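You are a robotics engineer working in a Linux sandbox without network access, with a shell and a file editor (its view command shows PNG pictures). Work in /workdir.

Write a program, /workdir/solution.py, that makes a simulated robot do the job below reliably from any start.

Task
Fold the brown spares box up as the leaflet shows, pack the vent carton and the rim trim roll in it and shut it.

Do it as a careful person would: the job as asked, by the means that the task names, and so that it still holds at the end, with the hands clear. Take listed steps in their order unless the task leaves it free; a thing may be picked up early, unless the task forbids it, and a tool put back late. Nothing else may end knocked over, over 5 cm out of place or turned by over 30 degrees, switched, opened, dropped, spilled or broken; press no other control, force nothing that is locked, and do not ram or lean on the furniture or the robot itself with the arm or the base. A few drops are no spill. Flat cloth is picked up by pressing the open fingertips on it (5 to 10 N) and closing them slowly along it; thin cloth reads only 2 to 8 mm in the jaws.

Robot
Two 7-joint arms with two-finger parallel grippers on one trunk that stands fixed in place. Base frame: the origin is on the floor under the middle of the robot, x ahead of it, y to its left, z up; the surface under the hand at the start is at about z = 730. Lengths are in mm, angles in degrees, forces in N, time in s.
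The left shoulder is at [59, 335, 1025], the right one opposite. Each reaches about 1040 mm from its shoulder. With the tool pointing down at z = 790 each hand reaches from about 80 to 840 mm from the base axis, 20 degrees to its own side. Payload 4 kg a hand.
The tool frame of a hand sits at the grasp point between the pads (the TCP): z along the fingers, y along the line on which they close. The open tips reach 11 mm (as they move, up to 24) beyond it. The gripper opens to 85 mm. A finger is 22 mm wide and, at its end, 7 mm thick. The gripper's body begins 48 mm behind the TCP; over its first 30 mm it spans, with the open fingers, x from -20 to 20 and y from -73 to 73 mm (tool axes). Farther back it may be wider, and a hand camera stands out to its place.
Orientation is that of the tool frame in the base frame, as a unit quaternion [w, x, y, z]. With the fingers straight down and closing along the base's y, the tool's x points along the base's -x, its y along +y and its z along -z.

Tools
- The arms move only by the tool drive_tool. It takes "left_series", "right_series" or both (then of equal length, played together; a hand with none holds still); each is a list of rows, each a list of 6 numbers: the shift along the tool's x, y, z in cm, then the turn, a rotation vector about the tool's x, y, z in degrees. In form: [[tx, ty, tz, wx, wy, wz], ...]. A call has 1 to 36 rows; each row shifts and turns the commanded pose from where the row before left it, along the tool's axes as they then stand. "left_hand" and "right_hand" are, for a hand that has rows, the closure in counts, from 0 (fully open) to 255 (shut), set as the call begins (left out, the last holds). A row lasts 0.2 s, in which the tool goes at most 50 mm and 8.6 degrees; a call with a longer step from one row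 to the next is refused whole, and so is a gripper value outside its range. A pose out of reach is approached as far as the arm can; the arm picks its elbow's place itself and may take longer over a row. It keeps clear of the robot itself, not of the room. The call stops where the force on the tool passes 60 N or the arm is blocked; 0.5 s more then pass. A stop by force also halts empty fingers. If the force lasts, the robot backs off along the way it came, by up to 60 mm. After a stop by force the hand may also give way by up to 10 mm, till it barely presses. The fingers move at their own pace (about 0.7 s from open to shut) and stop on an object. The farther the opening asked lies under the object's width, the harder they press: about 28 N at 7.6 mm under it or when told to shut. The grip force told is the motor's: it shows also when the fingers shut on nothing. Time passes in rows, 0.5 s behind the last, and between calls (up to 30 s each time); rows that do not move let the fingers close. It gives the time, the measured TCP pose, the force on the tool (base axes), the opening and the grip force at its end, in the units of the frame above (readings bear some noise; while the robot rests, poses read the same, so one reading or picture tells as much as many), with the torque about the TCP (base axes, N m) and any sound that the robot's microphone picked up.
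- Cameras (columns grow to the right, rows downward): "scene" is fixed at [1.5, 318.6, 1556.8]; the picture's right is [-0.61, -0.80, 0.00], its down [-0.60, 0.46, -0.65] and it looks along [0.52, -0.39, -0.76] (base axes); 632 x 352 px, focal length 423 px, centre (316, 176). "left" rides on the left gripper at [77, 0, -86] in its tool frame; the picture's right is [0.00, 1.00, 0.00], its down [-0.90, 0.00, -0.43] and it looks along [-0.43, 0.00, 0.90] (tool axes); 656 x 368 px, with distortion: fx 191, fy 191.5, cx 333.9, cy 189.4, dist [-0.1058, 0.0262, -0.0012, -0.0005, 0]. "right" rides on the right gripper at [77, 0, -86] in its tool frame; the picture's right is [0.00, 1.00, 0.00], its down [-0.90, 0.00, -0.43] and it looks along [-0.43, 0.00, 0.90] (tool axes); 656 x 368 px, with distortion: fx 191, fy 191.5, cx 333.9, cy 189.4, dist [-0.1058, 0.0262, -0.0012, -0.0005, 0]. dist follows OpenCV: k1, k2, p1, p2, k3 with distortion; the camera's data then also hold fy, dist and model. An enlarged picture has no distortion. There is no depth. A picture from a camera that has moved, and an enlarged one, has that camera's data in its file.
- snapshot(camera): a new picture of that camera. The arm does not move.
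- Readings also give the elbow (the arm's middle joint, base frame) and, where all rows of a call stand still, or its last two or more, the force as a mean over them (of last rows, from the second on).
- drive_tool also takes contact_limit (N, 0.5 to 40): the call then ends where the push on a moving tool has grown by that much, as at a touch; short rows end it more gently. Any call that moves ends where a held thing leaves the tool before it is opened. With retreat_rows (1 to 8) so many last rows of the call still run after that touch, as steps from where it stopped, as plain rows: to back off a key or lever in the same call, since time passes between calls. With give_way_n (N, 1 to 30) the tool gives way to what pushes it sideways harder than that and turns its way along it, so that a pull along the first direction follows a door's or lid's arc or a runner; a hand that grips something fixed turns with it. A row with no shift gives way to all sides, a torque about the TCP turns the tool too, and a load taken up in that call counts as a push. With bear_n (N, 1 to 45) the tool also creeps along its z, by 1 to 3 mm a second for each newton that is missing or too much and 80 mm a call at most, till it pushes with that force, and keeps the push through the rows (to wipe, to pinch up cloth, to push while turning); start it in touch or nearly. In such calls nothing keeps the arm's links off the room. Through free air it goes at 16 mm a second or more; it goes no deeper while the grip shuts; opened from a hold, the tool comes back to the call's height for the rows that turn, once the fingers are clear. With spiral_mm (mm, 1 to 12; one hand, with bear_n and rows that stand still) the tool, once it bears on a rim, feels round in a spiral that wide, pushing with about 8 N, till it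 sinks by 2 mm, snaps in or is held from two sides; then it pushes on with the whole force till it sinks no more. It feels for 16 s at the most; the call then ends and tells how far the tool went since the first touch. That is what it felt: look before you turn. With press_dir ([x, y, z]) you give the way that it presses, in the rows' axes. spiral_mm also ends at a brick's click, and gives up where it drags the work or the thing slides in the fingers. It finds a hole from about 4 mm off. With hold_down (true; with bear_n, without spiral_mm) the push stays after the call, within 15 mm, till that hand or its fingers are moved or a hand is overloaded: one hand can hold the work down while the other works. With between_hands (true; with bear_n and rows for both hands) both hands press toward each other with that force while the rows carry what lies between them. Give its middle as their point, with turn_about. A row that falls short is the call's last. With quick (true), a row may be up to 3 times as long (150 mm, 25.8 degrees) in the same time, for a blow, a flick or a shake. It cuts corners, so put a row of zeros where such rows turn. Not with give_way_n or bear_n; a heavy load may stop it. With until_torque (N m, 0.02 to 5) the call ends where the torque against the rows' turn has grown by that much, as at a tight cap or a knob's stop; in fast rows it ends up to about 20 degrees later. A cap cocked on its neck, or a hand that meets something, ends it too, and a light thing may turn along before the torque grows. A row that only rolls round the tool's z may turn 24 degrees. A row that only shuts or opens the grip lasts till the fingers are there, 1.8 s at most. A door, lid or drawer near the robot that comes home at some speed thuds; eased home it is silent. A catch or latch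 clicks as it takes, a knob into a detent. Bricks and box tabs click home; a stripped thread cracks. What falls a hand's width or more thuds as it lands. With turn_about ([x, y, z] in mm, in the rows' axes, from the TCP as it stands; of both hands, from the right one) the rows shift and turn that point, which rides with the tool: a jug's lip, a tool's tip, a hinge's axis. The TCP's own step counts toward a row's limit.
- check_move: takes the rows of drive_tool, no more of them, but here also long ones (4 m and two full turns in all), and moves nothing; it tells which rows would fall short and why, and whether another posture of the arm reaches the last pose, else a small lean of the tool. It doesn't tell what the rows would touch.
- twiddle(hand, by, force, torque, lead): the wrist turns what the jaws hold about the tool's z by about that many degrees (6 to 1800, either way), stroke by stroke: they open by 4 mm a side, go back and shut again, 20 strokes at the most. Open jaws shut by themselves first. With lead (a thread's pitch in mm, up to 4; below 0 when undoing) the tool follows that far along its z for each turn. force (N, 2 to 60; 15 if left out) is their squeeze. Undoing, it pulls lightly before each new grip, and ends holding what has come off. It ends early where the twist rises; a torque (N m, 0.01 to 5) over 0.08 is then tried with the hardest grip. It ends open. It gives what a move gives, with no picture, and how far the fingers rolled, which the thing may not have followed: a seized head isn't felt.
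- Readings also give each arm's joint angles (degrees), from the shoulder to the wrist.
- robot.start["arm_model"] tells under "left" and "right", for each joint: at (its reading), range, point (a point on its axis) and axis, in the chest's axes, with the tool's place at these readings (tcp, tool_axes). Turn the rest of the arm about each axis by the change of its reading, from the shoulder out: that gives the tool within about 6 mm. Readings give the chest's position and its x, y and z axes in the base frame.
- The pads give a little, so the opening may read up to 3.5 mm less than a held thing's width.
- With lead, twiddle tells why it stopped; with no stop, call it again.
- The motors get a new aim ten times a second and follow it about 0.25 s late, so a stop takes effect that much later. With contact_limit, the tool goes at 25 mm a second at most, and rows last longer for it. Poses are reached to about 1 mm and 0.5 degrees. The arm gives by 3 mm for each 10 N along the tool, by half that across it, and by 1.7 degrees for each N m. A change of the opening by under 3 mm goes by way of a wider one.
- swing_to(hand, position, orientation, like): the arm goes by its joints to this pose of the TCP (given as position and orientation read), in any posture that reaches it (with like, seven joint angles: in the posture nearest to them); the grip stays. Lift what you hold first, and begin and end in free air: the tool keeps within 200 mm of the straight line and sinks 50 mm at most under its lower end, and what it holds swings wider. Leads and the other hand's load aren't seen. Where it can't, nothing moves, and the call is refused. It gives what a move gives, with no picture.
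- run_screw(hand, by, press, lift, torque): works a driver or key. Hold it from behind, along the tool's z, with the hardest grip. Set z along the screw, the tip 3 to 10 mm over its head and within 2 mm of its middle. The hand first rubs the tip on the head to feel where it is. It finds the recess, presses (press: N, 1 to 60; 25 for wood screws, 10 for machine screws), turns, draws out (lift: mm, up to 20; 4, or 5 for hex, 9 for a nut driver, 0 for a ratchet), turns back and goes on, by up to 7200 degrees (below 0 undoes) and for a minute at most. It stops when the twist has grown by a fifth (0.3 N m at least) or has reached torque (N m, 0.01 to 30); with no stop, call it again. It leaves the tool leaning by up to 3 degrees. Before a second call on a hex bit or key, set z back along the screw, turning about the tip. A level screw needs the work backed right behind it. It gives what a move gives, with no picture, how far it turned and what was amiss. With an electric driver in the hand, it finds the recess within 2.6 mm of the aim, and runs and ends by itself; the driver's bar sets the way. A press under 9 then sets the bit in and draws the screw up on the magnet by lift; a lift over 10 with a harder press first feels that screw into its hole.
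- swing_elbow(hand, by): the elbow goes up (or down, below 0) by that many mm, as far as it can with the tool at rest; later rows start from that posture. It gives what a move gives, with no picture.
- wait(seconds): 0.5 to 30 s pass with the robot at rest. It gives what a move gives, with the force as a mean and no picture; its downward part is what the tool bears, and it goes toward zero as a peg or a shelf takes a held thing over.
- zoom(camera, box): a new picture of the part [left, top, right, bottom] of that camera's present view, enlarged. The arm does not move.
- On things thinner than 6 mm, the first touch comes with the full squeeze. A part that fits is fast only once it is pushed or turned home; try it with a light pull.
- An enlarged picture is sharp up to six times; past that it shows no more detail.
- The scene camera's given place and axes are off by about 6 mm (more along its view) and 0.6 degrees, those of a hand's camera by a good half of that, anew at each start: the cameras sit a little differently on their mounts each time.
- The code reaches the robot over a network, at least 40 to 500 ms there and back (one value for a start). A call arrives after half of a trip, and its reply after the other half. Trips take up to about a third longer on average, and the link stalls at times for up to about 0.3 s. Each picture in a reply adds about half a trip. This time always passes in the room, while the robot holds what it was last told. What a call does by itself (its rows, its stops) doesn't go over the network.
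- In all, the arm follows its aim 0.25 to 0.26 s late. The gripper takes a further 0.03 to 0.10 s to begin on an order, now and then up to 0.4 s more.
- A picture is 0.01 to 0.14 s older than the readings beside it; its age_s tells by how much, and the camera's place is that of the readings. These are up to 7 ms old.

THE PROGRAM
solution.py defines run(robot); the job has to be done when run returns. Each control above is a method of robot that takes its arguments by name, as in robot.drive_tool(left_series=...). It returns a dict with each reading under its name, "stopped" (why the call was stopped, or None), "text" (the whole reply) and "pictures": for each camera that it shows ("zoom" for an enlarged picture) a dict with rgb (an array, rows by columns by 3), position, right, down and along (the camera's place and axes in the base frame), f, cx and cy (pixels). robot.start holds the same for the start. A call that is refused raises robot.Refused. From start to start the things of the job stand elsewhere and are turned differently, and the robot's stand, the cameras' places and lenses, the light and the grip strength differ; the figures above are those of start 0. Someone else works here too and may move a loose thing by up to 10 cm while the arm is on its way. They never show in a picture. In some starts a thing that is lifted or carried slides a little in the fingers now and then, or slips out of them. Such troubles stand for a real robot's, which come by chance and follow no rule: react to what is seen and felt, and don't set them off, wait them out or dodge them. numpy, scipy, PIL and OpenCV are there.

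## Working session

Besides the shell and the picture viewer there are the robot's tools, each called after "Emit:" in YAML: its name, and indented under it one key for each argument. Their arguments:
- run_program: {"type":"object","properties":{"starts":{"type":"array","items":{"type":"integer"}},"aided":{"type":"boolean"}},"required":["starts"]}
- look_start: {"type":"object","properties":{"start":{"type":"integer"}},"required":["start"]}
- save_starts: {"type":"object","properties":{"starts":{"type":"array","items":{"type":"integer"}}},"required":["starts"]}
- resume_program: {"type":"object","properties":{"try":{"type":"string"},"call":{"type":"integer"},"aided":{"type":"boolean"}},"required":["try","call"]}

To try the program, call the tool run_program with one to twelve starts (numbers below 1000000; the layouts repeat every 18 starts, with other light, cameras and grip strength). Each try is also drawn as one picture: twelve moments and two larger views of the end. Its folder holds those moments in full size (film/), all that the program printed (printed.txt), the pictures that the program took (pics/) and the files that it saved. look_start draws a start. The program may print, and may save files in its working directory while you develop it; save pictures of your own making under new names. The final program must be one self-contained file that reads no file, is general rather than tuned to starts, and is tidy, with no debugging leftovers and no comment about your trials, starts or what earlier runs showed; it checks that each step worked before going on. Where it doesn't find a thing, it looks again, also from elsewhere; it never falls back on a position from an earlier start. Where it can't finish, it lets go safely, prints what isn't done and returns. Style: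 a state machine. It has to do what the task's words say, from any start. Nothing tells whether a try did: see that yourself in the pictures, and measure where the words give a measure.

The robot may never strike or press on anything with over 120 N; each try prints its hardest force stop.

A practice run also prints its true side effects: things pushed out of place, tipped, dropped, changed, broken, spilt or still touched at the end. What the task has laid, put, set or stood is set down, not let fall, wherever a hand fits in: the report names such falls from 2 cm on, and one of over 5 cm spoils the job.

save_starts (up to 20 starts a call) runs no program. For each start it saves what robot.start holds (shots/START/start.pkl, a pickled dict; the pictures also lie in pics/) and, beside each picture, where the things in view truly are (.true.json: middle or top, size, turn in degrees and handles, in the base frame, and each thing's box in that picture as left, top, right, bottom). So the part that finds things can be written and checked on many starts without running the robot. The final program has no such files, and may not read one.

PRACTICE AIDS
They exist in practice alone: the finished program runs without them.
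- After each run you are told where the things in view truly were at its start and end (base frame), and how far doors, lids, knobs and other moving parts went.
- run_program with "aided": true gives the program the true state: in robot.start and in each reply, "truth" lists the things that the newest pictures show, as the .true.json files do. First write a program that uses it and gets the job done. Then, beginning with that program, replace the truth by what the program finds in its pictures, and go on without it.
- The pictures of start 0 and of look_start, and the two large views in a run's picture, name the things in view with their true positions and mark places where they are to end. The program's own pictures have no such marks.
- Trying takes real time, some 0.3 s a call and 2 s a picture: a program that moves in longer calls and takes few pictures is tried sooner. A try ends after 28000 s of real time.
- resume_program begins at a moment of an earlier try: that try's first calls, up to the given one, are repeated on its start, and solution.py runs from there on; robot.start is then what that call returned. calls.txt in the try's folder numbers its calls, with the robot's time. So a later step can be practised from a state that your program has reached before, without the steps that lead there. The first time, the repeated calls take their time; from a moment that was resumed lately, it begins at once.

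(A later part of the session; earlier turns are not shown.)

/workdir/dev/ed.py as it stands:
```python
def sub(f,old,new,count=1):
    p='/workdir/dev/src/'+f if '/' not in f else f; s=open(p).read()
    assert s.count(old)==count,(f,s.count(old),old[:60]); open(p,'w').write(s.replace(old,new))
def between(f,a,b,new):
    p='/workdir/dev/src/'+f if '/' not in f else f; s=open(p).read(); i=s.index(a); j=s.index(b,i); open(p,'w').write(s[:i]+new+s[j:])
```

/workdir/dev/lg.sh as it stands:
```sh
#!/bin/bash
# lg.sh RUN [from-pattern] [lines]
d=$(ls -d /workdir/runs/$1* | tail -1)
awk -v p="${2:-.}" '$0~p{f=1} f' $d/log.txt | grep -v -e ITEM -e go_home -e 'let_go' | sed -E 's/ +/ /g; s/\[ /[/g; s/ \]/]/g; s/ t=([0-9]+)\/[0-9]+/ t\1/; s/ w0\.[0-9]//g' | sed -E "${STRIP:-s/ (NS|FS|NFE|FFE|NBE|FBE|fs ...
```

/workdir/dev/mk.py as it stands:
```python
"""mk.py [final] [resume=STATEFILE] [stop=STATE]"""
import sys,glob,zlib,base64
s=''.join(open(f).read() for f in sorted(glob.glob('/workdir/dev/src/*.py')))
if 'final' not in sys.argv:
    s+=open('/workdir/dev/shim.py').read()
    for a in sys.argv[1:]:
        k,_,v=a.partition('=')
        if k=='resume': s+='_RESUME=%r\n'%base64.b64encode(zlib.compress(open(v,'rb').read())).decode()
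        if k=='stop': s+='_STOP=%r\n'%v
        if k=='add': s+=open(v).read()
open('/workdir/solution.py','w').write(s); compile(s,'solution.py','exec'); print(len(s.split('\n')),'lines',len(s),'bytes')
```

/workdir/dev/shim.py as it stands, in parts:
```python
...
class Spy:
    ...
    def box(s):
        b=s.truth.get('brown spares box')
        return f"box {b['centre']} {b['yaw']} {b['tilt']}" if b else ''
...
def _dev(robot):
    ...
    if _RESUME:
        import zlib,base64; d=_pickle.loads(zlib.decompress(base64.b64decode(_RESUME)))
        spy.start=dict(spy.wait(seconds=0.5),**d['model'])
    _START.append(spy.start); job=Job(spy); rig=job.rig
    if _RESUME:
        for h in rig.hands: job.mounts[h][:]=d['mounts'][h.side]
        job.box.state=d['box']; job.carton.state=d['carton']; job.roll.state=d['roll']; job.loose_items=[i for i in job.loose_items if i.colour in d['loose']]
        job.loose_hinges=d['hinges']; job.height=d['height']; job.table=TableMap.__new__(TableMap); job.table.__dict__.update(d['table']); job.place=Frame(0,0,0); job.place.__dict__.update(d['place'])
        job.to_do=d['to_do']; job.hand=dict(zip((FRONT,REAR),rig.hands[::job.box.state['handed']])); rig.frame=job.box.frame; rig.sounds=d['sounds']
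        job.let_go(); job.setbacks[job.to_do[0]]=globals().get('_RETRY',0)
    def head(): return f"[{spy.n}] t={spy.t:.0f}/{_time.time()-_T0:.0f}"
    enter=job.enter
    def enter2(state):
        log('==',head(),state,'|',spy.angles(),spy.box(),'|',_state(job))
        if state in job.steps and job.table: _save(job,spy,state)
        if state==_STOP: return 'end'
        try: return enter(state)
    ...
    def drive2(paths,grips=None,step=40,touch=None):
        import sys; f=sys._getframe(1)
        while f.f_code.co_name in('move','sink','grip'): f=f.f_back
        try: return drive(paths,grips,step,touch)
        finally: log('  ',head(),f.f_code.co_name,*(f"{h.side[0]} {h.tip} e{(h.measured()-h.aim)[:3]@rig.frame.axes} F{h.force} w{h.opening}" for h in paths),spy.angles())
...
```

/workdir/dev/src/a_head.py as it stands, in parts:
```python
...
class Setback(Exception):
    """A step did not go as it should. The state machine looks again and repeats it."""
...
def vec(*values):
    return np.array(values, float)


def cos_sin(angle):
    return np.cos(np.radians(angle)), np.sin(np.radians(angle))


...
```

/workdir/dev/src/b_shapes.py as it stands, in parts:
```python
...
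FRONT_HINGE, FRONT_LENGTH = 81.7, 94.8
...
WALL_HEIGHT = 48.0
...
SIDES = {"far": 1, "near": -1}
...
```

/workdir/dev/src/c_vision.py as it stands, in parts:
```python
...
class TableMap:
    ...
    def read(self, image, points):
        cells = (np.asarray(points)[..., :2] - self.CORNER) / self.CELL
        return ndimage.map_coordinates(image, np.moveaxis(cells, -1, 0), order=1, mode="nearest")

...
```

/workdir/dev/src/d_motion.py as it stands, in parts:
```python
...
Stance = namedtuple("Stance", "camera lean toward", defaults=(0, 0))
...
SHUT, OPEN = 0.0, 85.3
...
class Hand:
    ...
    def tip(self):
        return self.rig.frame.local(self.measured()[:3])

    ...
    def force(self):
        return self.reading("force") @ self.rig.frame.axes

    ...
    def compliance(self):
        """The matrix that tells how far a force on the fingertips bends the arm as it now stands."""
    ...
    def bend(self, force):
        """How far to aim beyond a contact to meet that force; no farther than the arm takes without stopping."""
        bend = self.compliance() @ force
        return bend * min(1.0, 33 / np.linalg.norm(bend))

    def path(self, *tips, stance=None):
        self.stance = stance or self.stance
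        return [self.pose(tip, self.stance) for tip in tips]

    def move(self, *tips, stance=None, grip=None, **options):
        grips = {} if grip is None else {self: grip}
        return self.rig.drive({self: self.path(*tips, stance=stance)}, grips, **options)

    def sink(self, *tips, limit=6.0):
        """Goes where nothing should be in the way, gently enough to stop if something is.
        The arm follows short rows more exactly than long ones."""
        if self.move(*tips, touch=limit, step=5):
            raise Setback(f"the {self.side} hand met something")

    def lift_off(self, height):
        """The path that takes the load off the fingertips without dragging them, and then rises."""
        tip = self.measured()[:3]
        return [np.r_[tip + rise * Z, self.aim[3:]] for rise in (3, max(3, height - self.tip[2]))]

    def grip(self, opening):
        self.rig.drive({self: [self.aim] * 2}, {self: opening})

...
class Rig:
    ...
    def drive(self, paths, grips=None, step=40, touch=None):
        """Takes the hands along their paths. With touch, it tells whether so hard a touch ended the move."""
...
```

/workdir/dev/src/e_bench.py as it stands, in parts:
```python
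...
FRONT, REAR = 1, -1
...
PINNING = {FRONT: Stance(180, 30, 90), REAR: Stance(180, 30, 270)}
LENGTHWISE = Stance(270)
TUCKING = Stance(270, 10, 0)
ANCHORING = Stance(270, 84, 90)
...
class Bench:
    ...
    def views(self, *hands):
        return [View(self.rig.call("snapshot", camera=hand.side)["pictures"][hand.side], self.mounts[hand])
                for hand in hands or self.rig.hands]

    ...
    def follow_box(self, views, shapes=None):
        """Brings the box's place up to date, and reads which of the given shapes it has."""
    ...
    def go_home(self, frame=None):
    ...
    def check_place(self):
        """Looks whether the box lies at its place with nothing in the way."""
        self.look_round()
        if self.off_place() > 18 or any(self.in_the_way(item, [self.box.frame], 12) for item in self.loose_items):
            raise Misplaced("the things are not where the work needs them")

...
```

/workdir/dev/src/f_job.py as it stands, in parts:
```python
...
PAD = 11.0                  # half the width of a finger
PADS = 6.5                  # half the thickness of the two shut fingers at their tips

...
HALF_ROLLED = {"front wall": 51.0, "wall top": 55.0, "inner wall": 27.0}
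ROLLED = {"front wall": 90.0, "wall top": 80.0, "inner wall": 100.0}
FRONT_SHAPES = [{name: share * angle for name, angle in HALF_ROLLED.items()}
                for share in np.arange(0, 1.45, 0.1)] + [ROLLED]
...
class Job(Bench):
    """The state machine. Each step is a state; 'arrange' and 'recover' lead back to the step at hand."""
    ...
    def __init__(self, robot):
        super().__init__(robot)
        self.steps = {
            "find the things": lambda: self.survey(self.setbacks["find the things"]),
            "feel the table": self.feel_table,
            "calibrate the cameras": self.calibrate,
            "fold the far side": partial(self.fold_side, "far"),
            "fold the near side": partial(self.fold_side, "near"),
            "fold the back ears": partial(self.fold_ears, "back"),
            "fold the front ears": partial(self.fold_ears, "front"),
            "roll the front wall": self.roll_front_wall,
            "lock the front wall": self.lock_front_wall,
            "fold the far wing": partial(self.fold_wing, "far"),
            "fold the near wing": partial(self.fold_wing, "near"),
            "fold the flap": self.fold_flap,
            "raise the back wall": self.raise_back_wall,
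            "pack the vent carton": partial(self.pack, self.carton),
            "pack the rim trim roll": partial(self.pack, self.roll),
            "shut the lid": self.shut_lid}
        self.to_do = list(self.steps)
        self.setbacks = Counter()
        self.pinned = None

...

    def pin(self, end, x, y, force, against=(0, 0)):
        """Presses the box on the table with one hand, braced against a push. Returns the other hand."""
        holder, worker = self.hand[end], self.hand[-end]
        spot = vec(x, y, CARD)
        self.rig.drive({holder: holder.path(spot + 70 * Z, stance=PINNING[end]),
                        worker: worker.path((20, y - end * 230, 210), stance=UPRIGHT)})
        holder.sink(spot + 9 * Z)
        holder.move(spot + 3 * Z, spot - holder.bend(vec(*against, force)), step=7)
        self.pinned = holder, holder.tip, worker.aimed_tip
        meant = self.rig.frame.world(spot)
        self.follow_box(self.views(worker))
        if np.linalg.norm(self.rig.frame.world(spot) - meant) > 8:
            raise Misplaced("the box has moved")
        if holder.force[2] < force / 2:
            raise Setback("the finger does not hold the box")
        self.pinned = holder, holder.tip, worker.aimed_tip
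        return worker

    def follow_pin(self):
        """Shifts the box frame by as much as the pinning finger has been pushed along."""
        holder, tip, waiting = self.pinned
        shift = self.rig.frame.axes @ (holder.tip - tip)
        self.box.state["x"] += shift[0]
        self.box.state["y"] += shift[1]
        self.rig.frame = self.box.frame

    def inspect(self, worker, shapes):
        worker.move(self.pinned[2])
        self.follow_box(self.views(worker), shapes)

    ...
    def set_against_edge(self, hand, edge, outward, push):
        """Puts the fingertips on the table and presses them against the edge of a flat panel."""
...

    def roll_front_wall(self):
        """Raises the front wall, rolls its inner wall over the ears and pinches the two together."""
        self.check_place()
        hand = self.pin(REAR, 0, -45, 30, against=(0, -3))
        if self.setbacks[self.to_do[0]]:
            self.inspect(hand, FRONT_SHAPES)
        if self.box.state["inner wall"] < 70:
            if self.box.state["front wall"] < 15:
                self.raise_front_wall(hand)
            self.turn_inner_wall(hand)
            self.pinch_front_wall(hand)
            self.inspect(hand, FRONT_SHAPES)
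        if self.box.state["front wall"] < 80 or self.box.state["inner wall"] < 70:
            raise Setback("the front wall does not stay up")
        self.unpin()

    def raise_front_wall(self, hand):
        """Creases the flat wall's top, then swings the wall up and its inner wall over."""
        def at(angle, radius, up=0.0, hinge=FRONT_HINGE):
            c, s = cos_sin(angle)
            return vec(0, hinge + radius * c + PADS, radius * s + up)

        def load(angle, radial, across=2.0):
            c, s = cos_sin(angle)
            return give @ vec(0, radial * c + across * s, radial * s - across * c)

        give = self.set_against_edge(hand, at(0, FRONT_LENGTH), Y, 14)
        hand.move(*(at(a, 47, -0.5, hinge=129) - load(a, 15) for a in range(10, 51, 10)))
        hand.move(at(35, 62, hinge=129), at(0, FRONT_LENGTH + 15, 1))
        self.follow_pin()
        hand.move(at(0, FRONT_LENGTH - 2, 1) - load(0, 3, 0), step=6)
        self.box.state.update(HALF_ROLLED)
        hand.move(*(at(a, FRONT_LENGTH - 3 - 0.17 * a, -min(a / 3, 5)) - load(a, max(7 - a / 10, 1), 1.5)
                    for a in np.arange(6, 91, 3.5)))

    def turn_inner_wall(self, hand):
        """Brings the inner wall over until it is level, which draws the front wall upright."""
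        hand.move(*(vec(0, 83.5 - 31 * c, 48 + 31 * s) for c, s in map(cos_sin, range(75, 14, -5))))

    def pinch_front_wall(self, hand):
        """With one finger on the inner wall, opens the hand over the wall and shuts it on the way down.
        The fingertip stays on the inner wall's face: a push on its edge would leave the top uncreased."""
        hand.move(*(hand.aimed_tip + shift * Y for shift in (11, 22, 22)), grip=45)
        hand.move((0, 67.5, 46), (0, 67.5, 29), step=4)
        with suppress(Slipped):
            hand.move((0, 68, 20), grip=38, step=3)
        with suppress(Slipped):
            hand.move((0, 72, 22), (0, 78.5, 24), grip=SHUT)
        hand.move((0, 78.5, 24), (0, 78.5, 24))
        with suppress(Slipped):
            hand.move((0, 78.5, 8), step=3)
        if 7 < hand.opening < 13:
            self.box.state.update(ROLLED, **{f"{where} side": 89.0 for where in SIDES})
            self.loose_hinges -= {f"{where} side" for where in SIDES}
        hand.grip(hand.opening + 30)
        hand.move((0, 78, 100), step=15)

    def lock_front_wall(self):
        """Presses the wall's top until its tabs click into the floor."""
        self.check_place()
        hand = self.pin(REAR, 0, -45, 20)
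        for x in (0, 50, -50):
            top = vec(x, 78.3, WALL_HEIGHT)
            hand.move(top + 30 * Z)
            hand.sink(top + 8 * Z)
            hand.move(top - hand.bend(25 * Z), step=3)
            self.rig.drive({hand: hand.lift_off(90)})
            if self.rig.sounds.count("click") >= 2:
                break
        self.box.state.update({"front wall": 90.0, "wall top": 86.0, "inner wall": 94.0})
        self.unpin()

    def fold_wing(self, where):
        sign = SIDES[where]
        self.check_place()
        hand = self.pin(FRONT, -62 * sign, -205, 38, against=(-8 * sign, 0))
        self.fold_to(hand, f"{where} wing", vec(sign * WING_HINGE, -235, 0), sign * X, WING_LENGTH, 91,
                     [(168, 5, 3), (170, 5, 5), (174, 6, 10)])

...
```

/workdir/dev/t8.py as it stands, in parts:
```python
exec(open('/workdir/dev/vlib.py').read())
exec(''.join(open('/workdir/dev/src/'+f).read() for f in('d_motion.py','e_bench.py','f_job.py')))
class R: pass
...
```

```bash
cd /workdir; cat > /tmp/e.py <<'EOF'
exec(open('/workdir/dev/ed.py').read())
between('f_job.py','''        """With one finger on the inner wall, opens''','''        if 7 < hand.opening < 13''','''        """With one finger on the inner wall, opens the hand over the wall and shuts it on the way down.
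        The first push is close to the wall's top, which would otherwise stay uncreased."""
        hand.move(*(hand.aimed_tip + shift * Y for shift in (11, 22, 22)), grip=45)
        hand.move((0, 67.5, 46), (0, 67.5, 37), step=4)
        for opening, height in ((34, 37), (24, 37), (24, 24), (34, 24), (34, 6.5),
                                (27, 6.5), (20, 6.5), (14, 6.5), (8, 6.5), (SHUT, 6.5)):
            hand.slide((0, 84.5 - max(opening, 11) / 2, height), opening)
''')
sub('d_motion.py','''    def lift_off(self''','''    def slide(self, tip, opening):
        """Moves along what is between the fingers. The robot takes that for a slip and stops, so it goes on."""
        for _ in range(3):
            with suppress(Slipped):
                self.move(tip, tip, grip=opening, step=4)
                return

    def lift_off(self''')
sub('f_job.py','''        hand.grip(hand.opening + 30)
        hand.move((0, 78, 100), step=15)
''','''        hand.grip(hand.opening + 30)
        hand.slide((0, 78, 70), hand.opening, step=15)
''')
sub('d_motion.py','''def slide(self, tip, opening):''','''def slide(self, tip, opening, step=4):''')
sub('d_motion.py','''self.move(tip, tip, grip=opening, step=4)''','''self.move(tip, tip, grip=opening, step=step)''')
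sub('/workdir/dev/shim.py',"('move','sink','grip')","('move','sink','grip','slide')")
EOF
python3 /tmp/e.py; cat > dev/x2.py <<'EOF'
Job.TRIES=1
_pin=Job.pin
def _p(self,*a,**k):
    w=_pin(self,*a,**k)
    if self.to_do[0]=='roll the front wall' and not self.setbacks[self.to_do[0]]:
        pose=w.pose; w.pose=lambda tip,stance,frame=None: pose(np.asarray(tip,float)+(OFF if tip[2]>8 or tip[1]<170 else OFF*(1,1,0)),stance,frame)
        ta=type(w).aimed_tip; w.__class__=type('H',(Hand,),dict(aimed_tip=property(lambda s: ta.fget(s)-OFF)))
    elif 'pose' in w.__dict__: del w.pose; w.__class__=Hand
    return w
Job.pin=_p
EOF
python3 dev/mk.py resume=runs/040_start4/state_145.pkl stop="fold the far wing" add=dev/x2.py add=<(echo "OFF=vec(0,-2.5,2.5)")
```

```text
1525 lines 446607 bytes
```

Emit:
resume_program:
  try: "040_start4"
  call: 145
  aided: true

```text
start 4: the program ran to its end; ended at 350 s after 36 calls; force stops 1, the hardest at 60 N; side effects: none; picture: runs/043_start4/film.png
truly, at the start (base frame, mm): brown spares box middle [466.0, -7.0, 731.0], turned 174.0 degrees; vent carton middle [385.0, 251.0, 744.0], turned 99.0 degrees; brown spares box inside top [466.0, -9.0, 733.0], turned 174.0 degrees; rim trim roll middle [594.0, 234.0, 740.0], turned 11.0 degrees; brown spares box inner wall middle [482.0, 147.0, 731.0], turned to 0.0 degrees (shut 90.0, open 0.0); brown spares box back wall middle [456.0, -111.0, 731.0], turned to -0.0 degrees (shut 90.0, open 0.0); brown spares box wall top middle [479.0, 122.0, 731.0], turned to -0.0 degrees (shut 90.0, open 0.0); brown spares box front wall middle [477.0, 96.0, 731.0], turned to -0.0 degrees (shut 90.0, open 0.0); brown spares box lid middle [446.0, -210.0, 731.0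], turned to 0.0 degrees (shut 90.0, open 0.0); brown spares box right back ear middle [337.0, -98.0, 731.0], turned to 0.0 degrees (shut 90.0, open 0.0); brown spares box left front ear middle [595.0, 87.0, 731.0], turned to -0.0 degrees (shut 90.0, open 0.0); brown spares box left back ear middle [574.0, -123.0, 731.0], turned to 0.0 degrees (shut 90.0, open 0.0); brown spares box right side middle [348.0, 5.0, 731.0], turned to 0.0 degrees (shut 90.0, open 0.0); brown spares box right lid wing middle [337.0, -201.0, 731.0], turned to 0.0 degrees (shut 90.0, open 0.0); brown spares box left side middle [585.0, -19.0, 731.0], turned to 0.0 degrees (shut 90.0, open 0.0); brown spares box left lid wing middle [554.0, -224.0, 731.0], turned to 0.0 degrees (shut 90.0, open 0.0)
truly, at the end (base frame, mm): brown spares box middle [459.0, -10.0, 731.0], turned 179.0 degrees; vent carton middle [385.0, 251.0, 744.0], turned 99.0 degrees; brown spares box inside top [459.0, -12.0, 733.0], turned 179.0 degrees; rim trim roll middle [594.0, 234.0, 740.0], turned 11.0 degrees; brown spares box inner wall middle [461.0, 83.0, 787.0], turned to 70.2 degrees (shut 90.0, open 0.0); brown spares box wall top middle [462.0, 100.0, 770.0], turned to 21.5 degrees (shut 90.0, open 0.0); brown spares box front wall middle [461.0, 85.0, 749.0], turned to 52.0 degrees (shut 90.0, open 0.0); brown spares box left back ear middle [529.0, -92.0, 755.0], turned to 85.9 degrees (shut 90.0, open 0.0); brown spares box right back ear middle [385.0, -88.0, 755.0], turned to 87.0 degrees (shut 90.0, open 0.0); brown spares box back wall middle [457.0, -114.0, 732.0], turned to 0.0 degrees (shut 90.0, open 0.0); brown spares box lid middle [454.0, -213.0, 732.0], turned to -0.0 degrees (shut 90.0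, open 0.0); brown spares box right front ear middle [392.0, 71.0, 756.0], turned to 87.7 degrees (shut 90.0, open 0.0); brown spares box left front ear middle [530.0, 68.0, 755.0], turned to 87.1 degrees (shut 90.0, open 0.0); brown spares box left lid wing middle [564.0, -219.0, 732.0], turned to 0.2 degrees (shut 90.0, open 0.0); brown spares box right lid wing middle [345.0, -214.0, 732.0], turned to 0.2 degrees (shut 90.0, open 0.0); brown spares box left side middle [557.0, -12.0, 754.0], turned to 87.7 degrees (shut 90.0, open 0.0)
truly, parts that move: brown spares box inner wall turns from 90 (shut) to 0 (open) degrees: 0 at the start, 0 to 122.7 on the way, 70.2 at the end; brown spares box back wall turns from 90 (shut) to 0 (open) degrees: -0 at the start, -0 to 0.2 on the way, 0 at the end; brown spares box wall top turns from 90 (shut) to 0 (open) degrees: -0 at the start, -0 to 57.8 on the way, 21.5 at the end; brown spares box front wall turns from 90 (shut) to 0 (open) degrees: -0 at the start, -0.1 to 92 on the way, 52 at the end; brown spares box lid turns from 90 (shut) to 0 (open) degrees: 0 at the start, -0.2 to 0 on the way, -0 at the end; brown spares box right back ear turns from 90 (shut) to 0 (open) degrees: 0 at the start, 0 to 87.2 on the way, 87 at the end; brown spares box left front ear turns from 90 (shut) to 0 (open) degrees: -0 at the start, -0 to 106.3 on the way, 87.1 at the end; brown spares box left back ear turns from 90 (shut) to 0 (open) degrees: 0 at the start, 0 to 86.1 on the way, 85.9 at the end
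roll the front wall: stopped in row 6 (right hand): the force on the tool passed its limit at 60 N (the readings are from after the stop); the commanded pose is now the measured one
Not done: roll the front wall, lock the front wall, fold the far wing, fold the near wing, fold the flap, raise the back wall, pack the vent carton, pack the rim trim roll, shut the lid
```

```bash
cd /workdir; dev/lg.sh 043 'turn_inner' 40
```

```text
 [20] t319 turn_inner_wall l [-0.2 51.1 60.4] e[-0.2 0. 1.9] F[-0.9 2.4 4.1] FW=92 WT=33 IW=41
 [21] t321 pinch_front_wall l [-0.5 71.5 59.2] e[-0.5 -1.6 0.7] F[0.9 1.6 3.] w45.6 FW=92 WT=33 IW=39
 [22] t323 pinch_front_wall l [-0.2 61.3 41.9] e[-0.2 -3.7 2.4] F[-1.2 -2.6 6.6] w47.9 FW=92 WT=46 IW=49
 [23] t325 pinch_front_wall l [-0.3 65.4 42.4] e[-0.3 0.4 2.9] F[-1.5 5.1 9.8] w35.9 FW=91 WT=36 IW=71
 [24] t327 pinch_front_wall l [-0.2 70. 43.2] e[-0.2 -0. 3.7] F[-0.3 3.6 8.2] w26.4 FW=91 WT=32 IW=82
 [25] t329 pinch_front_wall l [0.5 70.7 31.] e[0.5 0.7 4.5] F[0.2 3.7 9.6] w26.1 FW=91 WT=44 IW=92
 [26] t330 pinch_front_wall l [-0.2 65.7 27.6] e[-0.2 0.7 1.1] F[1.5 1.7 2.8] w35.4 FW=91 WT=40 IW=88
 [27] t332 pinch_front_wall l [-0.2 66. 9.3] e[-0.2 1. 0.3] F[0.2 3.6 4.6] w36.0 FW=90 WT=39 IW=98
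 [28] t333 pinch_front_wall l [-0.4 68.5 7.8] e[-0.4 0. -1.2] F[1.5 0.1 0.1] w31.2 FW=89 WT=32 IW=112
 [29] t335 pinch_front_wall l [0.1 71.3 6.8] e[0.1 -0.7 -2.2] F[0. -1.6 -0.3] w26.3 FW=90 WT=35 IW=118
 [30] t337 pinch_front_wall l [-0.1 75.4 7.3] e[-0.1 0.4 -1.7] F[-1.4 -1.3 -0.7] w17.2 FW=90 WT=45 IW=123
 [31] t338 pinch_front_wall l [-0.1 78.3 7.7] e[-0.1 1.8 -1.3] F[-1.2 3. -0.2] w11.5 FW=91 WT=54 IW=122
 [32] t340 pinch_front_wall l [0.1 79.3 7.4] e[0.1 2.8 -1.6] F[-1.7 3.5 -0.1] w9.2 FW=91 WT=58 IW=121
 [33] t341 pinch_front_wall l [0.1 78.9 7.9] e[0.1 2.4 -1.1] F[1. -2.8 0.9] w40.1 FW=88 WT=45 IW=110
 TEXT stopped in row 6 (right hand): the force on the tool passed its limit at 60 N (the readings are from after the stop); the commanded pose is now the measured one
 [34] t344 pinch_front_wall l [-0.2 74.8 73.4] e[0. 0. 0.] F[-0.4 0.7 -0.3] w40.1 FW=52 WT=22 IW=70
!! SETBACK [34] t344 Setback stopped in row 6 (right hand): the force on the tool passed its limit at 60 N (the readings are from after the stop); the commanded pose is now the measured one
== [34] t344 give up | FW=52 WT=22 IW=70 box [459.0, -10.0, 731.0] 179.0 0 | est (459.9,-11.9,729.6) -1.5 fw=90 wt=80 iw=100
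== END [36] t350 ['roll the front wall', 'lock the front wall', 'fold the far wing', 'fold the near wing', 'fold the flap', 'raise the back wall', 'pack the vent carton', 'pack the rim trim 
```

```bash
cd /workdir; for r in 043 042 036 034; do echo $r; grep -E 'roll_front|pinch_front|raise_front|turn_inner| l \[' runs/${r}*/log.txt | grep -E 'FW=' | sed -E 's/ +/ /g; s/ (NBE|FBE)=-?[0-9]+\??//g; s/ t=[0-9\/]+//; s/[a-z_]+_wall//; s/ e\[[^]]*\]//' | head -12 | cut -c1-130; done; sed -n 20,32p runs/043*/calls.txt | head -3
```

```text
043
 [17]  l [ 3. 193.9 0.4] F[ 1.2 -0.3 4.4] w0.1 NS=82 FS=83 NFE=90 FFE=87 FW=1 WT=4 IW=12
 [19]  l [-0. 83.3 74.1] F[-1.4 1.6 2.8] w0.1 NS=82 FS=83 NFE=90 FFE=87 FW=76 WT=18 IW=35
 [20]  l [-0.2 51.1 60.4] F[-0.9 2.4 4.1] w0.1 NS=82 FS=83 NFE=103 FFE=106 FW=92 WT=33 IW=41
 [21]  l [-0.5 71.5 59.2] F[0.9 1.6 3. ] w45.6 NS=82 FS=83 NFE=104 FFE=106 FW=92 WT=33 IW=39
 [22]  l [-0.2 61.3 41.9] F[-1.2 -2.6 6.6] w47.9 NS=83 FS=83 NFE=102 FFE=101 FW=92 WT=46 IW=49
 [23]  l [-0.3 65.4 42.4] F[-1.5 5.1 9.8] w35.9 NS=84 FS=83 NFE=100 FFE=98 FW=91 WT=36 IW=71
 [24]  l [-0.2 70. 43.2] F[-0.3 3.6 8.2] w26.4 NS=84 FS=84 NFE=98 FFE=96 FW=91 WT=32 IW=82
 [25]  l [ 0.5 70.7 31. ] F[0.2 3.7 9.6] w26.1 NS=85 FS=85 NFE=93 FFE=93 FW=91 WT=44 IW=92
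 [26]  l [-0.2 65.7 27.6] F[1.5 1.7 2.8] w35.4 NS=85 FS=85 NFE=92 FFE=92 FW=91 WT=40 IW=88
 [27]  l [-0.2 66. 9.3] F[0.2 3.6 4.6] w36.0 NS=85 FS=85 NFE=91 FFE=91 FW=90 WT=39 IW=98
 [28]  l [-0.4 68.5 7.8] F[1.5 0.1 0.1] w31.2 NS=85 FS=85 NFE=90 FFE=90 FW=89 WT=32 IW=112
 [29]  l [ 0.1 71.3 6.8] F[ 0. -1.6 -0.3] w26.3 NS=86 FS=86 NFE=90 FFE=90 FW=90 WT=35 IW=118
042
 [19]  l [-0.2 86.6 73.8] F[-0.5 2.3 4.4] w0.1 NS=82 FS=83 NFE=90 FFE=87 FW=65 WT=32 IW=34
 [20]  l [-0. 52.2 59.8] F[-0.9 -0.3 4.2] w0.1 NS=82 FS=83 NFE=95 FFE=94 FW=91 WT=41 IW=35
 [21]  l [-0. 74.7 57.9] F[1.6 0.2 3.2] w45.2 NS=82 FS=83 NFE=97 FFE=98 FW=91 WT=42 IW=33
 [22]  l [-0.2 64.4 32.3] F[-1.6 -1.4 5.1] w47.9 NS=85 FS=85 NFE=95 FFE=95 FW=91 WT=56 IW=58
 [23]  l [-0.1 65.3 23. ] F[-0.9 -1.3 4.1] w41.7 NS=87 FS=88 NFE=93 FFE=93 FW=90 WT=72 IW=63
 [24]  l [-0.2 77.1 25.9] F[-0.2 -0.7 3.3] w15.5 NS=89 FS=89 NFE=90 FFE=90 FW=88 WT=84 IW=81
 [25]  l [-0.3 77.4 26. ] F[0.7 0.2 2.8] w14.7 NS=89 FS=89 NFE=90 FFE=90 FW=89 WT=81 IW=85
 [26]  l [-0.2 77. 26. ] F[-6.7 5.2 35.2] w14.5 NS=88 FS=89 NFE=90 FFE=90 FW=90 WT=78 IW=89
 [27]  l [-0.8 77.8 27.1] F[-1. -0.1 2.6] w45.0 NS=88 FS=89 NFE=89 FFE=89 FW=84 WT=64 IW=70
 [28] let_go l [462.2 151.3 185.4] F[-0.8 -0.3 0.1] w44.7 NS=87 FS=89 NFE=88 FFE=87 FW=51 WT=43 IW=51
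036
 [143]  l [ 0.2 84. 74.6] F[-1. 1. 3.] w0.2 NS=83 FS=82 NFE=86 FFE=89 FW=71 WT=20 IW=38
 [144]  l [ 0.3 50.3 61.1] F[0.8 1. 4.5] w0.2 NS=82 FS=81 NFE=102 FFE=100 FW=92 WT=30 IW=44
 [145]  l [-0.8 71.2 59.3] F[0.7 0.8 4.1] w45.3 NS=82 FS=81 NFE=104 FFE=102 FW=92 WT=31 IW=43
 [146]  l [-0.5 61.8 16.1] F[-1.7 -0.4 8.2] w50.1 NS=84 FS=84 NFE=90 FFE=90 FW=89 WT=39 IW=96
 [147]  l [-0.6 64.3 15.3] F[-3.1 7.3 12.6] w44.5 NS=85 FS=85 NFE=90 FFE=90 FW=90 WT=40 IW=106
 [148]  l [-0.3 67.5 15.9] F[-6. 5.3 13.3] w36.7 NS=86 FS=86 NFE=90 FFE=90 FW=89 WT=45 IW=110
 [149]  l [ 0.6 73.2 13.4] F[-1.7 4.8 7.4] w20.5 NS=87 FS=87 NFE=90 FFE=90 FW=90 WT=47 IW=114
 [150]  l [ 0.9 74.9 10.6] F[0.1 3.3 3.5] w16.5 NS=87 FS=87 NFE=90 FFE=90 FW=90 WT=47 IW=121
 [151]  l [ 0.8 77.2 10.2] F[0. 2.6 2.7] w11.2 NS=88 FS=88 NFE=90 FFE=90 FW=91 WT=54 IW=122
 [152]  l [ 0.7 78.7 9.8] F[-0.2 3.1 2.8] w9.4 NS=88 FS=88 NFE=90 FFE=90 FW=91 WT=58 IW=121
 [153]  l [ 0.7 78.7 9.7] F[-0.8 2. 3.1] w9.4 NS=88 FS=88 NFE=90 FFE=90 FW=91 WT=59 IW=121
 [154]  l [-1.1 74.2 9.1] F[-0.7 -2.5 -0.2] w40.7 NS=88 FS=88 NFE=89 FFE=89 FW=87 WT=43 IW=104
034
 [185]  l [-0.3 88.3 73.4] F[0.1 1.4 3.3] w0.2 NS=82 FS=80 NFE=86 FFE=87 FW=61 WT=49 IW=18
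 [186]  l [ 0.9 51.7 59.8] F[ 2.3 -0.5 5.7] w0.2 NS=82 FS=82 NFE=92 FFE=92 FW=86 WT=58 IW=21
 [187]  l [-0.2 74.3 56.8] F[ 1. -0.4 3.7] w45.2 NS=83 FS=83 NFE=94 FFE=94 FW=88 WT=59 IW=18
 [188]  l [-0. 62.8 12.7] F[-0.2 -1.9 5.5] w48.9 NS=90 FS=90 NFE=92 FFE=92 FW=91 WT=98 IW=39
 [189]  l [ 0.2 64.8 9.4] F[1.5 0. 2. ] w36.6 NS=90 FS=90 NFE=91 FFE=91 FW=90 WT=96 IW=45
 [190]  l [-0.5 68.1 5.5] F[-0. -2.1 0.8] w30.5 NS=90 FS=90 NFE=90 FFE=90 FW=88 WT=96 IW=55
 [191]  l [-0.6 71.1 5.9] F[ 0.1 -3.1 0.8] w24.8 NS=90 FS=90 NFE=90 FFE=90 FW=89 WT=95 IW=64
 [192]  l [-0.5 75.1 7. ] F[ 0.8 -3.4 -0.9] w18.5 NS=89 FS=89 NFE=90 FFE=90 FW=89 WT=79 IW=89
 [193]  l [-0.6 78.5 7.7] F[-0.1 -0.3 0.2] w10.9 NS=89 FS=89 NFE=90 FFE=90 FW=90 WT=70 IW=108
 [194]  l [-0.5 79.6 7.8] F[-1.1 1.8 0.3] w9.2 NS=89 FS=89 NFE=90 FFE=90 FW=90 WT=71 IW=109
 [195]  l [-0.4 79.6 7.7] F[-1.3 2. 1.1] w9.2 NS=89 FS=89 NFE=90 FFE=90 FW=90 WT=71 IW=109
 [196]  l [ 0.2 78.9 7.8] F[ 0.1 -0. 0.3] w40.3 NS=89 FS=89 NFE=90 FFE=90 FW=90 WT=76 IW=103
20 43.0 s snapshot
21 43.4 s snapshot
22 47.0 s drive_tool
```

```bash
cd /workdir; cat > /tmp/e.py <<'EOF'
exec(open('/workdir/dev/ed.py').read())
sub('f_job.py','''            "lock the front wall": self.lock_front_wall,
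''','')
sub('f_job.py','''    def pin(self, end, x, y, force, against=(0, 0)):''','''    def pin(self, end, x, y, force, against=(0, 0), stance=None):''')
sub('f_job.py','stance=PINNING[end]),','stance=stance or PINNING[end]),')
sub('e_bench.py','''LENGTHWISE = Stance(270)
''','''LOCKING = Stance(0, 25, 285)
LENGTHWISE = Stance(270)
''')
between('f_job.py','''    def roll_front_wall''','''    def fold_wing''','''    def roll_front_wall(self):
        """Raises the front wall, rolls its inner wall over the ears and locks its tabs in the floor."""
        self.check_place()
        hand = self.pin(REAR, ROLL_X, -45, 30, against=(0, -3), stance=LOCKING)
        if self.setbacks[self.to_do[0]]:
            self.inspect(hand, FRONT_SHAPES)
        if self.box.state["front wall"] < 80:
            if self.box.state["front wall"] < 15:
                self.crease_wall_top(hand)
            self.raise_front_wall(hand)
            self.pinch_front_wall(hand)
        self.lock_front_wall(hand)

    @staticmethod
    def at_front_edge(angle, radius, up=0.0, hinge=FRONT_HINGE):
        c, s = cos_sin(angle)
        return vec(ROLL_X, hinge + radius * c + PADS, radius * s + up)

    @staticmethod
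    def front_load(angle, radial, across):
        c, s = cos_sin(angle)
        return vec(0, radial * c + across * s, radial * s - across * c)

    def crease_wall_top(self, hand):
        """Lifts the flat inner wall by the friction on its edge, so that it stays off the table."""
        at = partial(self.at_front_edge, hinge=129)
        give = self.set_against_edge(hand, self.at_front_edge(0, FRONT_LENGTH), Y, 14)
        hand.move(*(at(a, 47, -0.5) - give @ self.front_load(a, 15, 2) for a in range(10, 51, 10)))
        hand.move(at(35, 62), at(0, 62, 1))
        self.follow_pin()

    def raise_front_wall(self, hand):
        """Swings the wall up and brings its inner wall over until that is level."""
        at = self.at_front_edge
        if hand.tip[2] > 20:
            hand.move(at(0, FRONT_LENGTH + 12, 70))
            hand.sink(at(0, FRONT_LENGTH + 12, 3))
        give = hand.compliance()
        hand.move(at(0, FRONT_LENGTH + 1, 1), step=6)
        self.box.state.update(HALF_ROLLED)
        hand.move(*(at(a, FRONT_LENGTH - 0.2 * a, -min(a / 3, 5))
                    - give @ self.front_load(a, max(7 - a / 10, 1), 1.5) for a in np.arange(6, 91, 3.5)))
        hand.move(*(vec(ROLL_X, 83.5 - 31 * c, 48 + 31 * s) for c, s in map(cos_sin, range(75, 14, -5))))
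        if hand.force[2] < 1.2:
            raise Setback("the front wall slipped from under the finger")

    def pinch_front_wall(self, hand):
        """With one finger on the inner wall, opens the hand over the wall, goes down and shuts it."""
        hand.move(*(hand.aimed_tip + shift * Y for shift in (11, 22, 22)), grip=45)
        hand.move((ROLL_X, 69, 40), (ROLL_X, 67.5, 20), (ROLL_X, 67.5, 7), step=4)
        for opening in (36, 28, 20, 12, SHUT):
            hand.slide((ROLL_X, 84 - max(opening, 11) / 2, 6.5), opening)
        if not 7 < hand.opening < 13:
            raise Setback("the inner wall did not come down")

    def lock_front_wall(self, hand):
        """While one hand keeps the wall pinched, the other presses on its top until the tabs click home."""
        presser = self.hand[REAR]
        top = vec(72, 80, WALL_HEIGHT + 2)
        self.rig.drive({presser: presser.lift_off(85) + presser.path(top + 35 * Z)}, step=20)
        presser.sink(top + 9 * Z)
        presser.move(top - presser.bend(38 * Z), step=4)
        if hand.holding:
            hand.grip(5)
            hand.grip(34)
        self.rig.drive({presser: presser.lift_off(100), hand: hand.lift_off(100)}, step=20)
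        self.box.state.update(ROLLED, **{f"{where} side": 89.0 for where in SIDES})
        self.loose_hinges -= {f"{where} side" for where in SIDES}
        self.go_home()
        self.follow_box(self.views(), FRONT_SHAPES)
        if self.box.state["front wall"] < 80 or "click" not in self.rig.sounds:
            raise Setback("the front wall is not locked")

''')
sub('f_job.py','''PADS = 6.5 ''','''ROLL_X = -20.0              # where the front wall is worked on
PADS = 6.5 ''')
sub('f_job.py','''"wall top": 80.0, "inner wall": 100.0}''','''"wall top": 86.0, "inner wall": 94.0}''')
sub('/workdir/dev/shim.py',"job.to_do=d['to_do'];","job.to_do=[t for t in d['to_do'] if t in job.steps];")
EOF
python3 /tmp/e.py; python3 dev/mk.py resume=runs/040_start4/state_145.pkl stop="fold the far wing" add=dev/x2.py add=<(echo "OFF=vec(0,-2.5,2.5)")
```

```text
1531 lines 446872 bytes
```

Emit:
resume_program:
  try: "040_start4"
  call: 145
  aided: true

```text
start 4: the program ran to its end; ended at 344 s after 31 calls; force stops 0; side effects: none; picture: runs/044_start4/film.png
truly, at the start (base frame, mm): brown spares box middle [466.0, -7.0, 731.0], turned 174.0 degrees; vent carton middle [385.0, 251.0, 744.0], turned 99.0 degrees; brown spares box inside top [466.0, -9.0, 733.0], turned 174.0 degrees; rim trim roll middle [594.0, 234.0, 740.0], turned 11.0 degrees; brown spares box inner wall middle [482.0, 147.0, 731.0], turned to 0.0 degrees (shut 90.0, open 0.0); brown spares box back wall middle [456.0, -111.0, 731.0], turned to -0.0 degrees (shut 90.0, open 0.0); brown spares box wall top middle [479.0, 122.0, 731.0], turned to -0.0 degrees (shut 90.0, open 0.0); brown spares box front wall middle [477.0, 96.0, 731.0], turned to -0.0 degrees (shut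 90.0, open 0.0); brown spares box lid middle [446.0, -210.0, 731.0], turned to 0.0 degrees (shut 90.0, open 0.0); brown spares box right back ear middle [337.0, -98.0, 731.0], turned to 0.0 degrees (shut 90.0, open 0.0); brown spares box left front ear middle [595.0, 87.0, 731.0], turned to -0.0 degrees (shut 90.0, open 0.0); brown spares box left back ear middle [574.0, -123.0, 731.0], turned to 0.0 degrees (shut 90.0, open 0.0); brown spares box right side middle [348.0, 5.0, 731.0], turned to 0.0 degrees (shut 90.0, open 0.0); brown spares box right lid wing middle [337.0, -201.0, 731.0], turned to 0.0 degrees (shut 90.0, open 0.0); brown spares box left side middle [585.0, -19.0, 731.0], turned to 0.0 degrees (shut 90.0, open 0.0); brown spares box left lid wing middle [554.0, -224.0, 731.0], turned to 0.0 degrees (shut 90.0, open 0.0)
truly, at the end (base frame, mm): brown spares box middle [460.0, -6.0, 731.0], turned 178.0 degrees; vent carton middle [385.0, 251.0, 744.0], turned 99.0 degrees; brown spares box inside top [460.0, -7.0, 733.0], turned 178.0 degrees; rim trim roll middle [594.0, 234.0, 740.0], turned 11.0 degrees; brown spares box inner wall middle [463.0, 85.0, 787.0], turned to 34.6 degrees (shut 90.0, open 0.0); brown spares box wall top middle [463.0, 103.0, 770.0], turned to 54.7 degrees (shut 90.0, open 0.0); brown spares box front wall middle [463.0, 90.0, 749.0], turned to 51.5 degrees (shut 90.0, open 0.0); brown spares box right back ear middle [386.0, -83.0, 755.0], turned to 87.1 degrees (shut 90.0, open 0.0); brown spares box right front ear middle [393.0, 75.0, 756.0], turned to 88.7 degrees (shut 90.0, open 0.0); brown spares box back wall middle [458.0, -110.0, 732.0], turned to 0.0 degrees (shut 90.0, open 0.0); brown spares box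 lid middle [455.0, -209.0, 732.0], turned to -0.0 degrees (shut 90.0, open 0.0); brown spares box left back ear middle [530.0, -88.0, 755.0], turned to 86.0 degrees (shut 90.0, open 0.0); brown spares box left front ear middle [531.0, 72.0, 755.0], turned to 87.3 degrees (shut 90.0, open 0.0); brown spares box right lid wing middle [346.0, -209.0, 732.0], turned to 0.2 degrees (shut 90.0, open 0.0); brown spares box left lid wing middle [564.0, -215.0, 732.0], turned to 0.2 degrees (shut 90.0, open 0.0); brown spares box right side middle [363.0, -3.0, 754.0], turned to 86.8 degrees (shut 90.0, open 0.0)
truly, parts that move: brown spares box inner wall turns from 90 (shut) to 0 (open) degrees: 0 at the start, 0 to 68.3 on the way, 34.6 at the end; brown spares box back wall turns from 90 (shut) to 0 (open) degrees: -0 at the start, -0 to 0.2 on the way, 0 at the end; brown spares box wall top turns from 90 (shut) to 0 (open) degrees: -0 at the start, -0 to 97.2 on the way, 54.7 at the end; brown spares box front wall turns from 90 (shut) to 0 (open) degrees: -0 at the start, -0.1 to 92.4 on the way, 51.5 at the end; brown spares box lid turns from 90 (shut) to 0 (open) degrees: 0 at the start, -0.2 to 0 on the way, -0 at the end; brown spares box right back ear turns from 90 (shut) to 0 (open) degrees: 0 at the start, 0 to 87.2 on the way, 87.1 at the end; brown spares box left front ear turns from 90 (shut) to 0 (open) degrees: -0 at the start, -0 to 110 on the way, 87.3 at the end; brown spares box left back ear turns from 90 (shut) to 0 (open) degrees: 0 at the start, 0 to 86.1 on the way, 86 at the end
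roll the front wall: the inner wall did not come down
Not done: roll the front wall, fold the far wing, fold the near wing, fold the flap, raise the back wall, pack the vent carton, pack the rim trim roll, shut the lid
```

```bash
cd /workdir; dev/lg.sh 044 'pin ' 40
```

```text
 [9] t297 pin r [-20. -44.6 72.7] e[-0. 0.4 -0.3] F[0.4 -0.7 -0.4] l [19.9 184.4 207.8] e[-0.1 -0.6 -2.2] F[-0.2 -0.1 0.3]
 [10] t300 pin r [-20. -44.9 11.1] e[-0. 0.1 -0.9] F[-0. 0.1 -0.8]
 [11] t302 pin r [-20.3 -44.3 4.1] e[4.2 1.1 16.] F[-3.3 -3.7 33.5]
 [12] t302 LOOK q=0.90 est (459.7,-11.7,729.6) -1.5 | box [460.0, -10.0, 731.0] 178.0 0 
 [13] t305 set_against_edge l [-20.1 188.3 73.1] e[-0.1 0.8 0.6] F[0.2 -0.2 -0.4]
 [14] t308 set_against_edge l [-19. 187. 5.5] e[1. -0.5 -0.5] F[-0.1 -0.1 -0.2]
 [15] t310 set_against_edge l [-19.3 182.8 0.4] e[0.7 12.1 1.3] F[-1.4 15. 9.7]
 [16] t312 crease_wall_top l [-19.5 165.5 35.5] e[1.6 9.5 1.6] F[-1.9 14.1 10.2] WT=20 IW=32
 [17] t313 crease_wall_top l [-16.5 193.5 0.4] e[3.5 -1.5 -0.6] F[0.9 -0.1 4.2] FW=1 WT=5 IW=11
 [18] t315 raise_front_wall l [-18. 188.7 0.2] e[2. 7.2 -0.8] F[-0.8 9.4 4.8] WT=5 IW=11
 [19] t320 raise_front_wall l [-19.1 84. 74.7] e[1. -0.7 0.8] F[0.2 1.5 3.5] FW=77 WT=20 IW=28
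 [20] t324 raise_front_wall l [-19. 51.3 60.1] e[1. 0.3 1.6] F[-1.1 2.6 4.1] FW=92 WT=41 IW=32
 [21] t325 pinch_front_wall l [-19.5 72. 60.5] e[0.5 -1. 2.] F[0.5 0.5 2.5] w45.8 FW=92 WT=40 IW=29
 [22] t329 pinch_front_wall l [-18.6 63.3 11.9] e[1.4 -1.7 2.4] F[0.8 0.2 4.1] w48.1 FW=90 WT=92 IW=48
 [23] t330 pinch_front_wall l [-18.9 66.5 11.9] e[1.1 3. 2.9] F[-1.2 5.6 6.9] w39.0 FW=90 WT=97 IW=49
 [24] t332 pinch_front_wall l [-18.5 68.9 11.4] e[1.5 1.4 2.4] F[1.1 2.8 5.8] w30.8 FW=90 WT=97 IW=50
 [25] t333 pinch_front_wall l [-18.7 72.1 11.7] e[1.3 0.6 2.7] F[0.7 3.4 5.3] w24.5 FW=90 WT=97 IW=59
 [26] t334 pinch_front_wall l [-18.6 73.3 11.7] e[1.4 -2.2 2.7] F[0.7 -1.4 5.3] w22.3 FW=89 WT=96 IW=63
 [27] t335 pinch_front_wall l [-18.6 73.4 11.8] e[1.4 -2.6 2.8] F[1.2 -1.8 3.7] w22.3 FW=89 WT=95 IW=64
!! SETBACK [27] t335 Setback the inner wall did not come down
== [27] t335 give up | FW=89 WT=95 IW=64 box [461.0, -10.0, 731.0] 178.0 0 | est (459.9,-11.8,729.6) -1.5 fw=51 wt=55 iw=27
 TEXT stopped in row 1 (left hand): the force on the tool changed by as much as was asked; the commanded pose now lies on the row's line, as far along as the tool got
== END [31] t344 ['roll the front wall', 'fold the far wing', 'fold the near wing', 'fold the flap', 'raise the back wall', 'pack the vent carton', 'pack the rim trim roll', 'shut the lid'] 
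```

```bash
cd /workdir; cat > /tmp/e.py <<'EOF'
exec(open('/workdir/dev/ed.py').read())
between('f_job.py','''        hand.move((ROLL_X, 69, 40)''','''        if not 7 < hand.opening < 13''','''        hand.move((ROLL_X, 69, 40), (ROLL_X, 67.5, 20), (ROLL_X, 67.5, 1), step=4)
        for opening, height in ((36, 2), (28, 3), (20, 4), (12, 4.5), (SHUT, 5)):
            hand.slide((ROLL_X, 84 - max(opening, 11) / 2, height), opening)
        if hand.opening > 12:
            # The tabs have jammed on the floor; a lift frees them.
            hand.slide((ROLL_X, 77, hand.tip[2] + 9), SHUT)
            hand.slide((ROLL_X, 78.5, hand.tip[2]), SHUT)
''')
EOF
python3 /tmp/e.py; python3 dev/mk.py resume=runs/040_start4/state_145.pkl stop="fold the far wing" add=dev/x2.py add=<(echo "OFF=vec(0,-2.5,2.5)")
```

```text
1535 lines 447126 bytes
```

Emit:
resume_program:
  try: "040_start4"
  call: 145
  aided: true

```text
start 4: the program ran to its end; ended at 362 s after 40 calls; force stops 0; side effects: none; picture: runs/045_start4/film.png
truly, at the start (base frame, mm): brown spares box middle [466.0, -7.0, 731.0], turned 174.0 degrees; vent carton middle [385.0, 251.0, 744.0], turned 99.0 degrees; brown spares box inside top [466.0, -9.0, 733.0], turned 174.0 degrees; rim trim roll middle [594.0, 234.0, 740.0], turned 11.0 degrees; brown spares box inner wall middle [482.0, 147.0, 731.0], turned to 0.0 degrees (shut 90.0, open 0.0); brown spares box back wall middle [456.0, -111.0, 731.0], turned to -0.0 degrees (shut 90.0, open 0.0); brown spares box wall top middle [479.0, 122.0, 731.0], turned to -0.0 degrees (shut 90.0, open 0.0); brown spares box front wall middle [477.0, 96.0, 731.0], turned to -0.0 degrees (shut 90.0, open 0.0); brown spares box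 lid middle [446.0, -210.0, 731.0], turned to 0.0 degrees (shut 90.0, open 0.0); brown spares box right back ear middle [337.0, -98.0, 731.0], turned to 0.0 degrees (shut 90.0, open 0.0); brown spares box left front ear middle [595.0, 87.0, 731.0], turned to -0.0 degrees (shut 90.0, open 0.0); brown spares box left back ear middle [574.0, -123.0, 731.0], turned to 0.0 degrees (shut 90.0, open 0.0); brown spares box right side middle [348.0, 5.0, 731.0], turned to 0.0 degrees (shut 90.0, open 0.0); brown spares box right lid wing middle [337.0, -201.0, 731.0], turned to 0.0 degrees (shut 90.0, open 0.0); brown spares box left side middle [585.0, -19.0, 731.0], turned to 0.0 degrees (shut 90.0, open 0.0); brown spares box left lid wing middle [554.0, -224.0, 731.0], turned to 0.0 degrees (shut 90.0, open 0.0)
truly, at the end (base frame, mm): brown spares box middle [460.0, -14.0, 732.0], turned 179.0 degrees; vent carton middle [385.0, 251.0, 744.0], turned 99.0 degrees; brown spares box inside top [460.0, -15.0, 733.0], turned 179.0 degrees; rim trim roll middle [594.0, 234.0, 740.0], turned 11.0 degrees; brown spares box wall top middle [462.0, 65.0, 777.0], turned to 77.3 degrees (shut 90.0, open 0.0); brown spares box inner wall middle [462.0, 61.0, 756.0], turned to 101.6 degrees (shut 90.0, open 0.0); brown spares box front wall middle [462.0, 68.0, 754.0], turned to 89.5 degrees (shut 90.0, open 0.0); brown spares box left back ear middle [530.0, -95.0, 755.0], turned to 86.1 degrees (shut 90.0, open 0.0); brown spares box right front ear middle [394.0, 66.0, 755.0], turned to 89.6 degrees (shut 90.0, open 0.0); brown spares box lid middle [455.0, -217.0, 731.0], turned to 0.0 degrees (shut 90.0, open 0.0); brown spares box back wall middle [458.0, -118.0, 732.0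], turned to -0.0 degrees (shut 90.0, open 0.0); brown spares box right back ear middle [387.0, -92.0, 755.0], turned to 87.2 degrees (shut 90.0, open 0.0); brown spares box left lid wing middle [565.0, -223.0, 732.0], turned to 0.2 degrees (shut 90.0, open 0.0); brown spares box left side middle [557.0, -16.0, 754.0], turned to 88.7 degrees (shut 90.0, open 0.0); brown spares box lid flap middle [453.0, -312.0, 732.0], turned to 0.1 degrees (shut 90.0, open 0.0); brown spares box right lid wing middle [346.0, -217.0, 732.0], turned to 0.2 degrees (shut 90.0, open 0.0)
truly, parts that move: brown spares box inner wall turns from 90 (shut) to 0 (open) degrees: 0 at the start, 0 to 112.8 on the way, 101.6 at the end; brown spares box back wall turns from 90 (shut) to 0 (open) degrees: -0 at the start, -1.1 to 0.2 on the way, -0 at the end; brown spares box wall top turns from 90 (shut) to 0 (open) degrees: -0 at the start, -0 to 78.8 on the way, 77.3 at the end; brown spares box front wall turns from 90 (shut) to 0 (open) degrees: -0 at the start, -0.1 to 92.2 on the way, 89.5 at the end; brown spares box lid turns from 90 (shut) to 0 (open) degrees: 0 at the start, -0.3 to 0 on the way, 0 at the end; brown spares box right back ear turns from 90 (shut) to 0 (open) degrees: 0 at the start, 0 to 87.2 on the way, 87.2 at the end; brown spares box left front ear turns from 90 (shut) to 0 (open) degrees: -0 at the start, -0 to 108.4 on the way, 89.6 at the end; brown spares box left back ear turns from 90 (shut) to 0 (open) degrees: 0 at the start, 0 to 86.1 on the way, 86.1 at the end
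roll the front wall: the front wall is not locked
Not done: roll the front wall, fold the far wing, fold the near wing, fold the flap, raise the back wall, pack the vent carton, pack the rim trim roll, shut the lid
```

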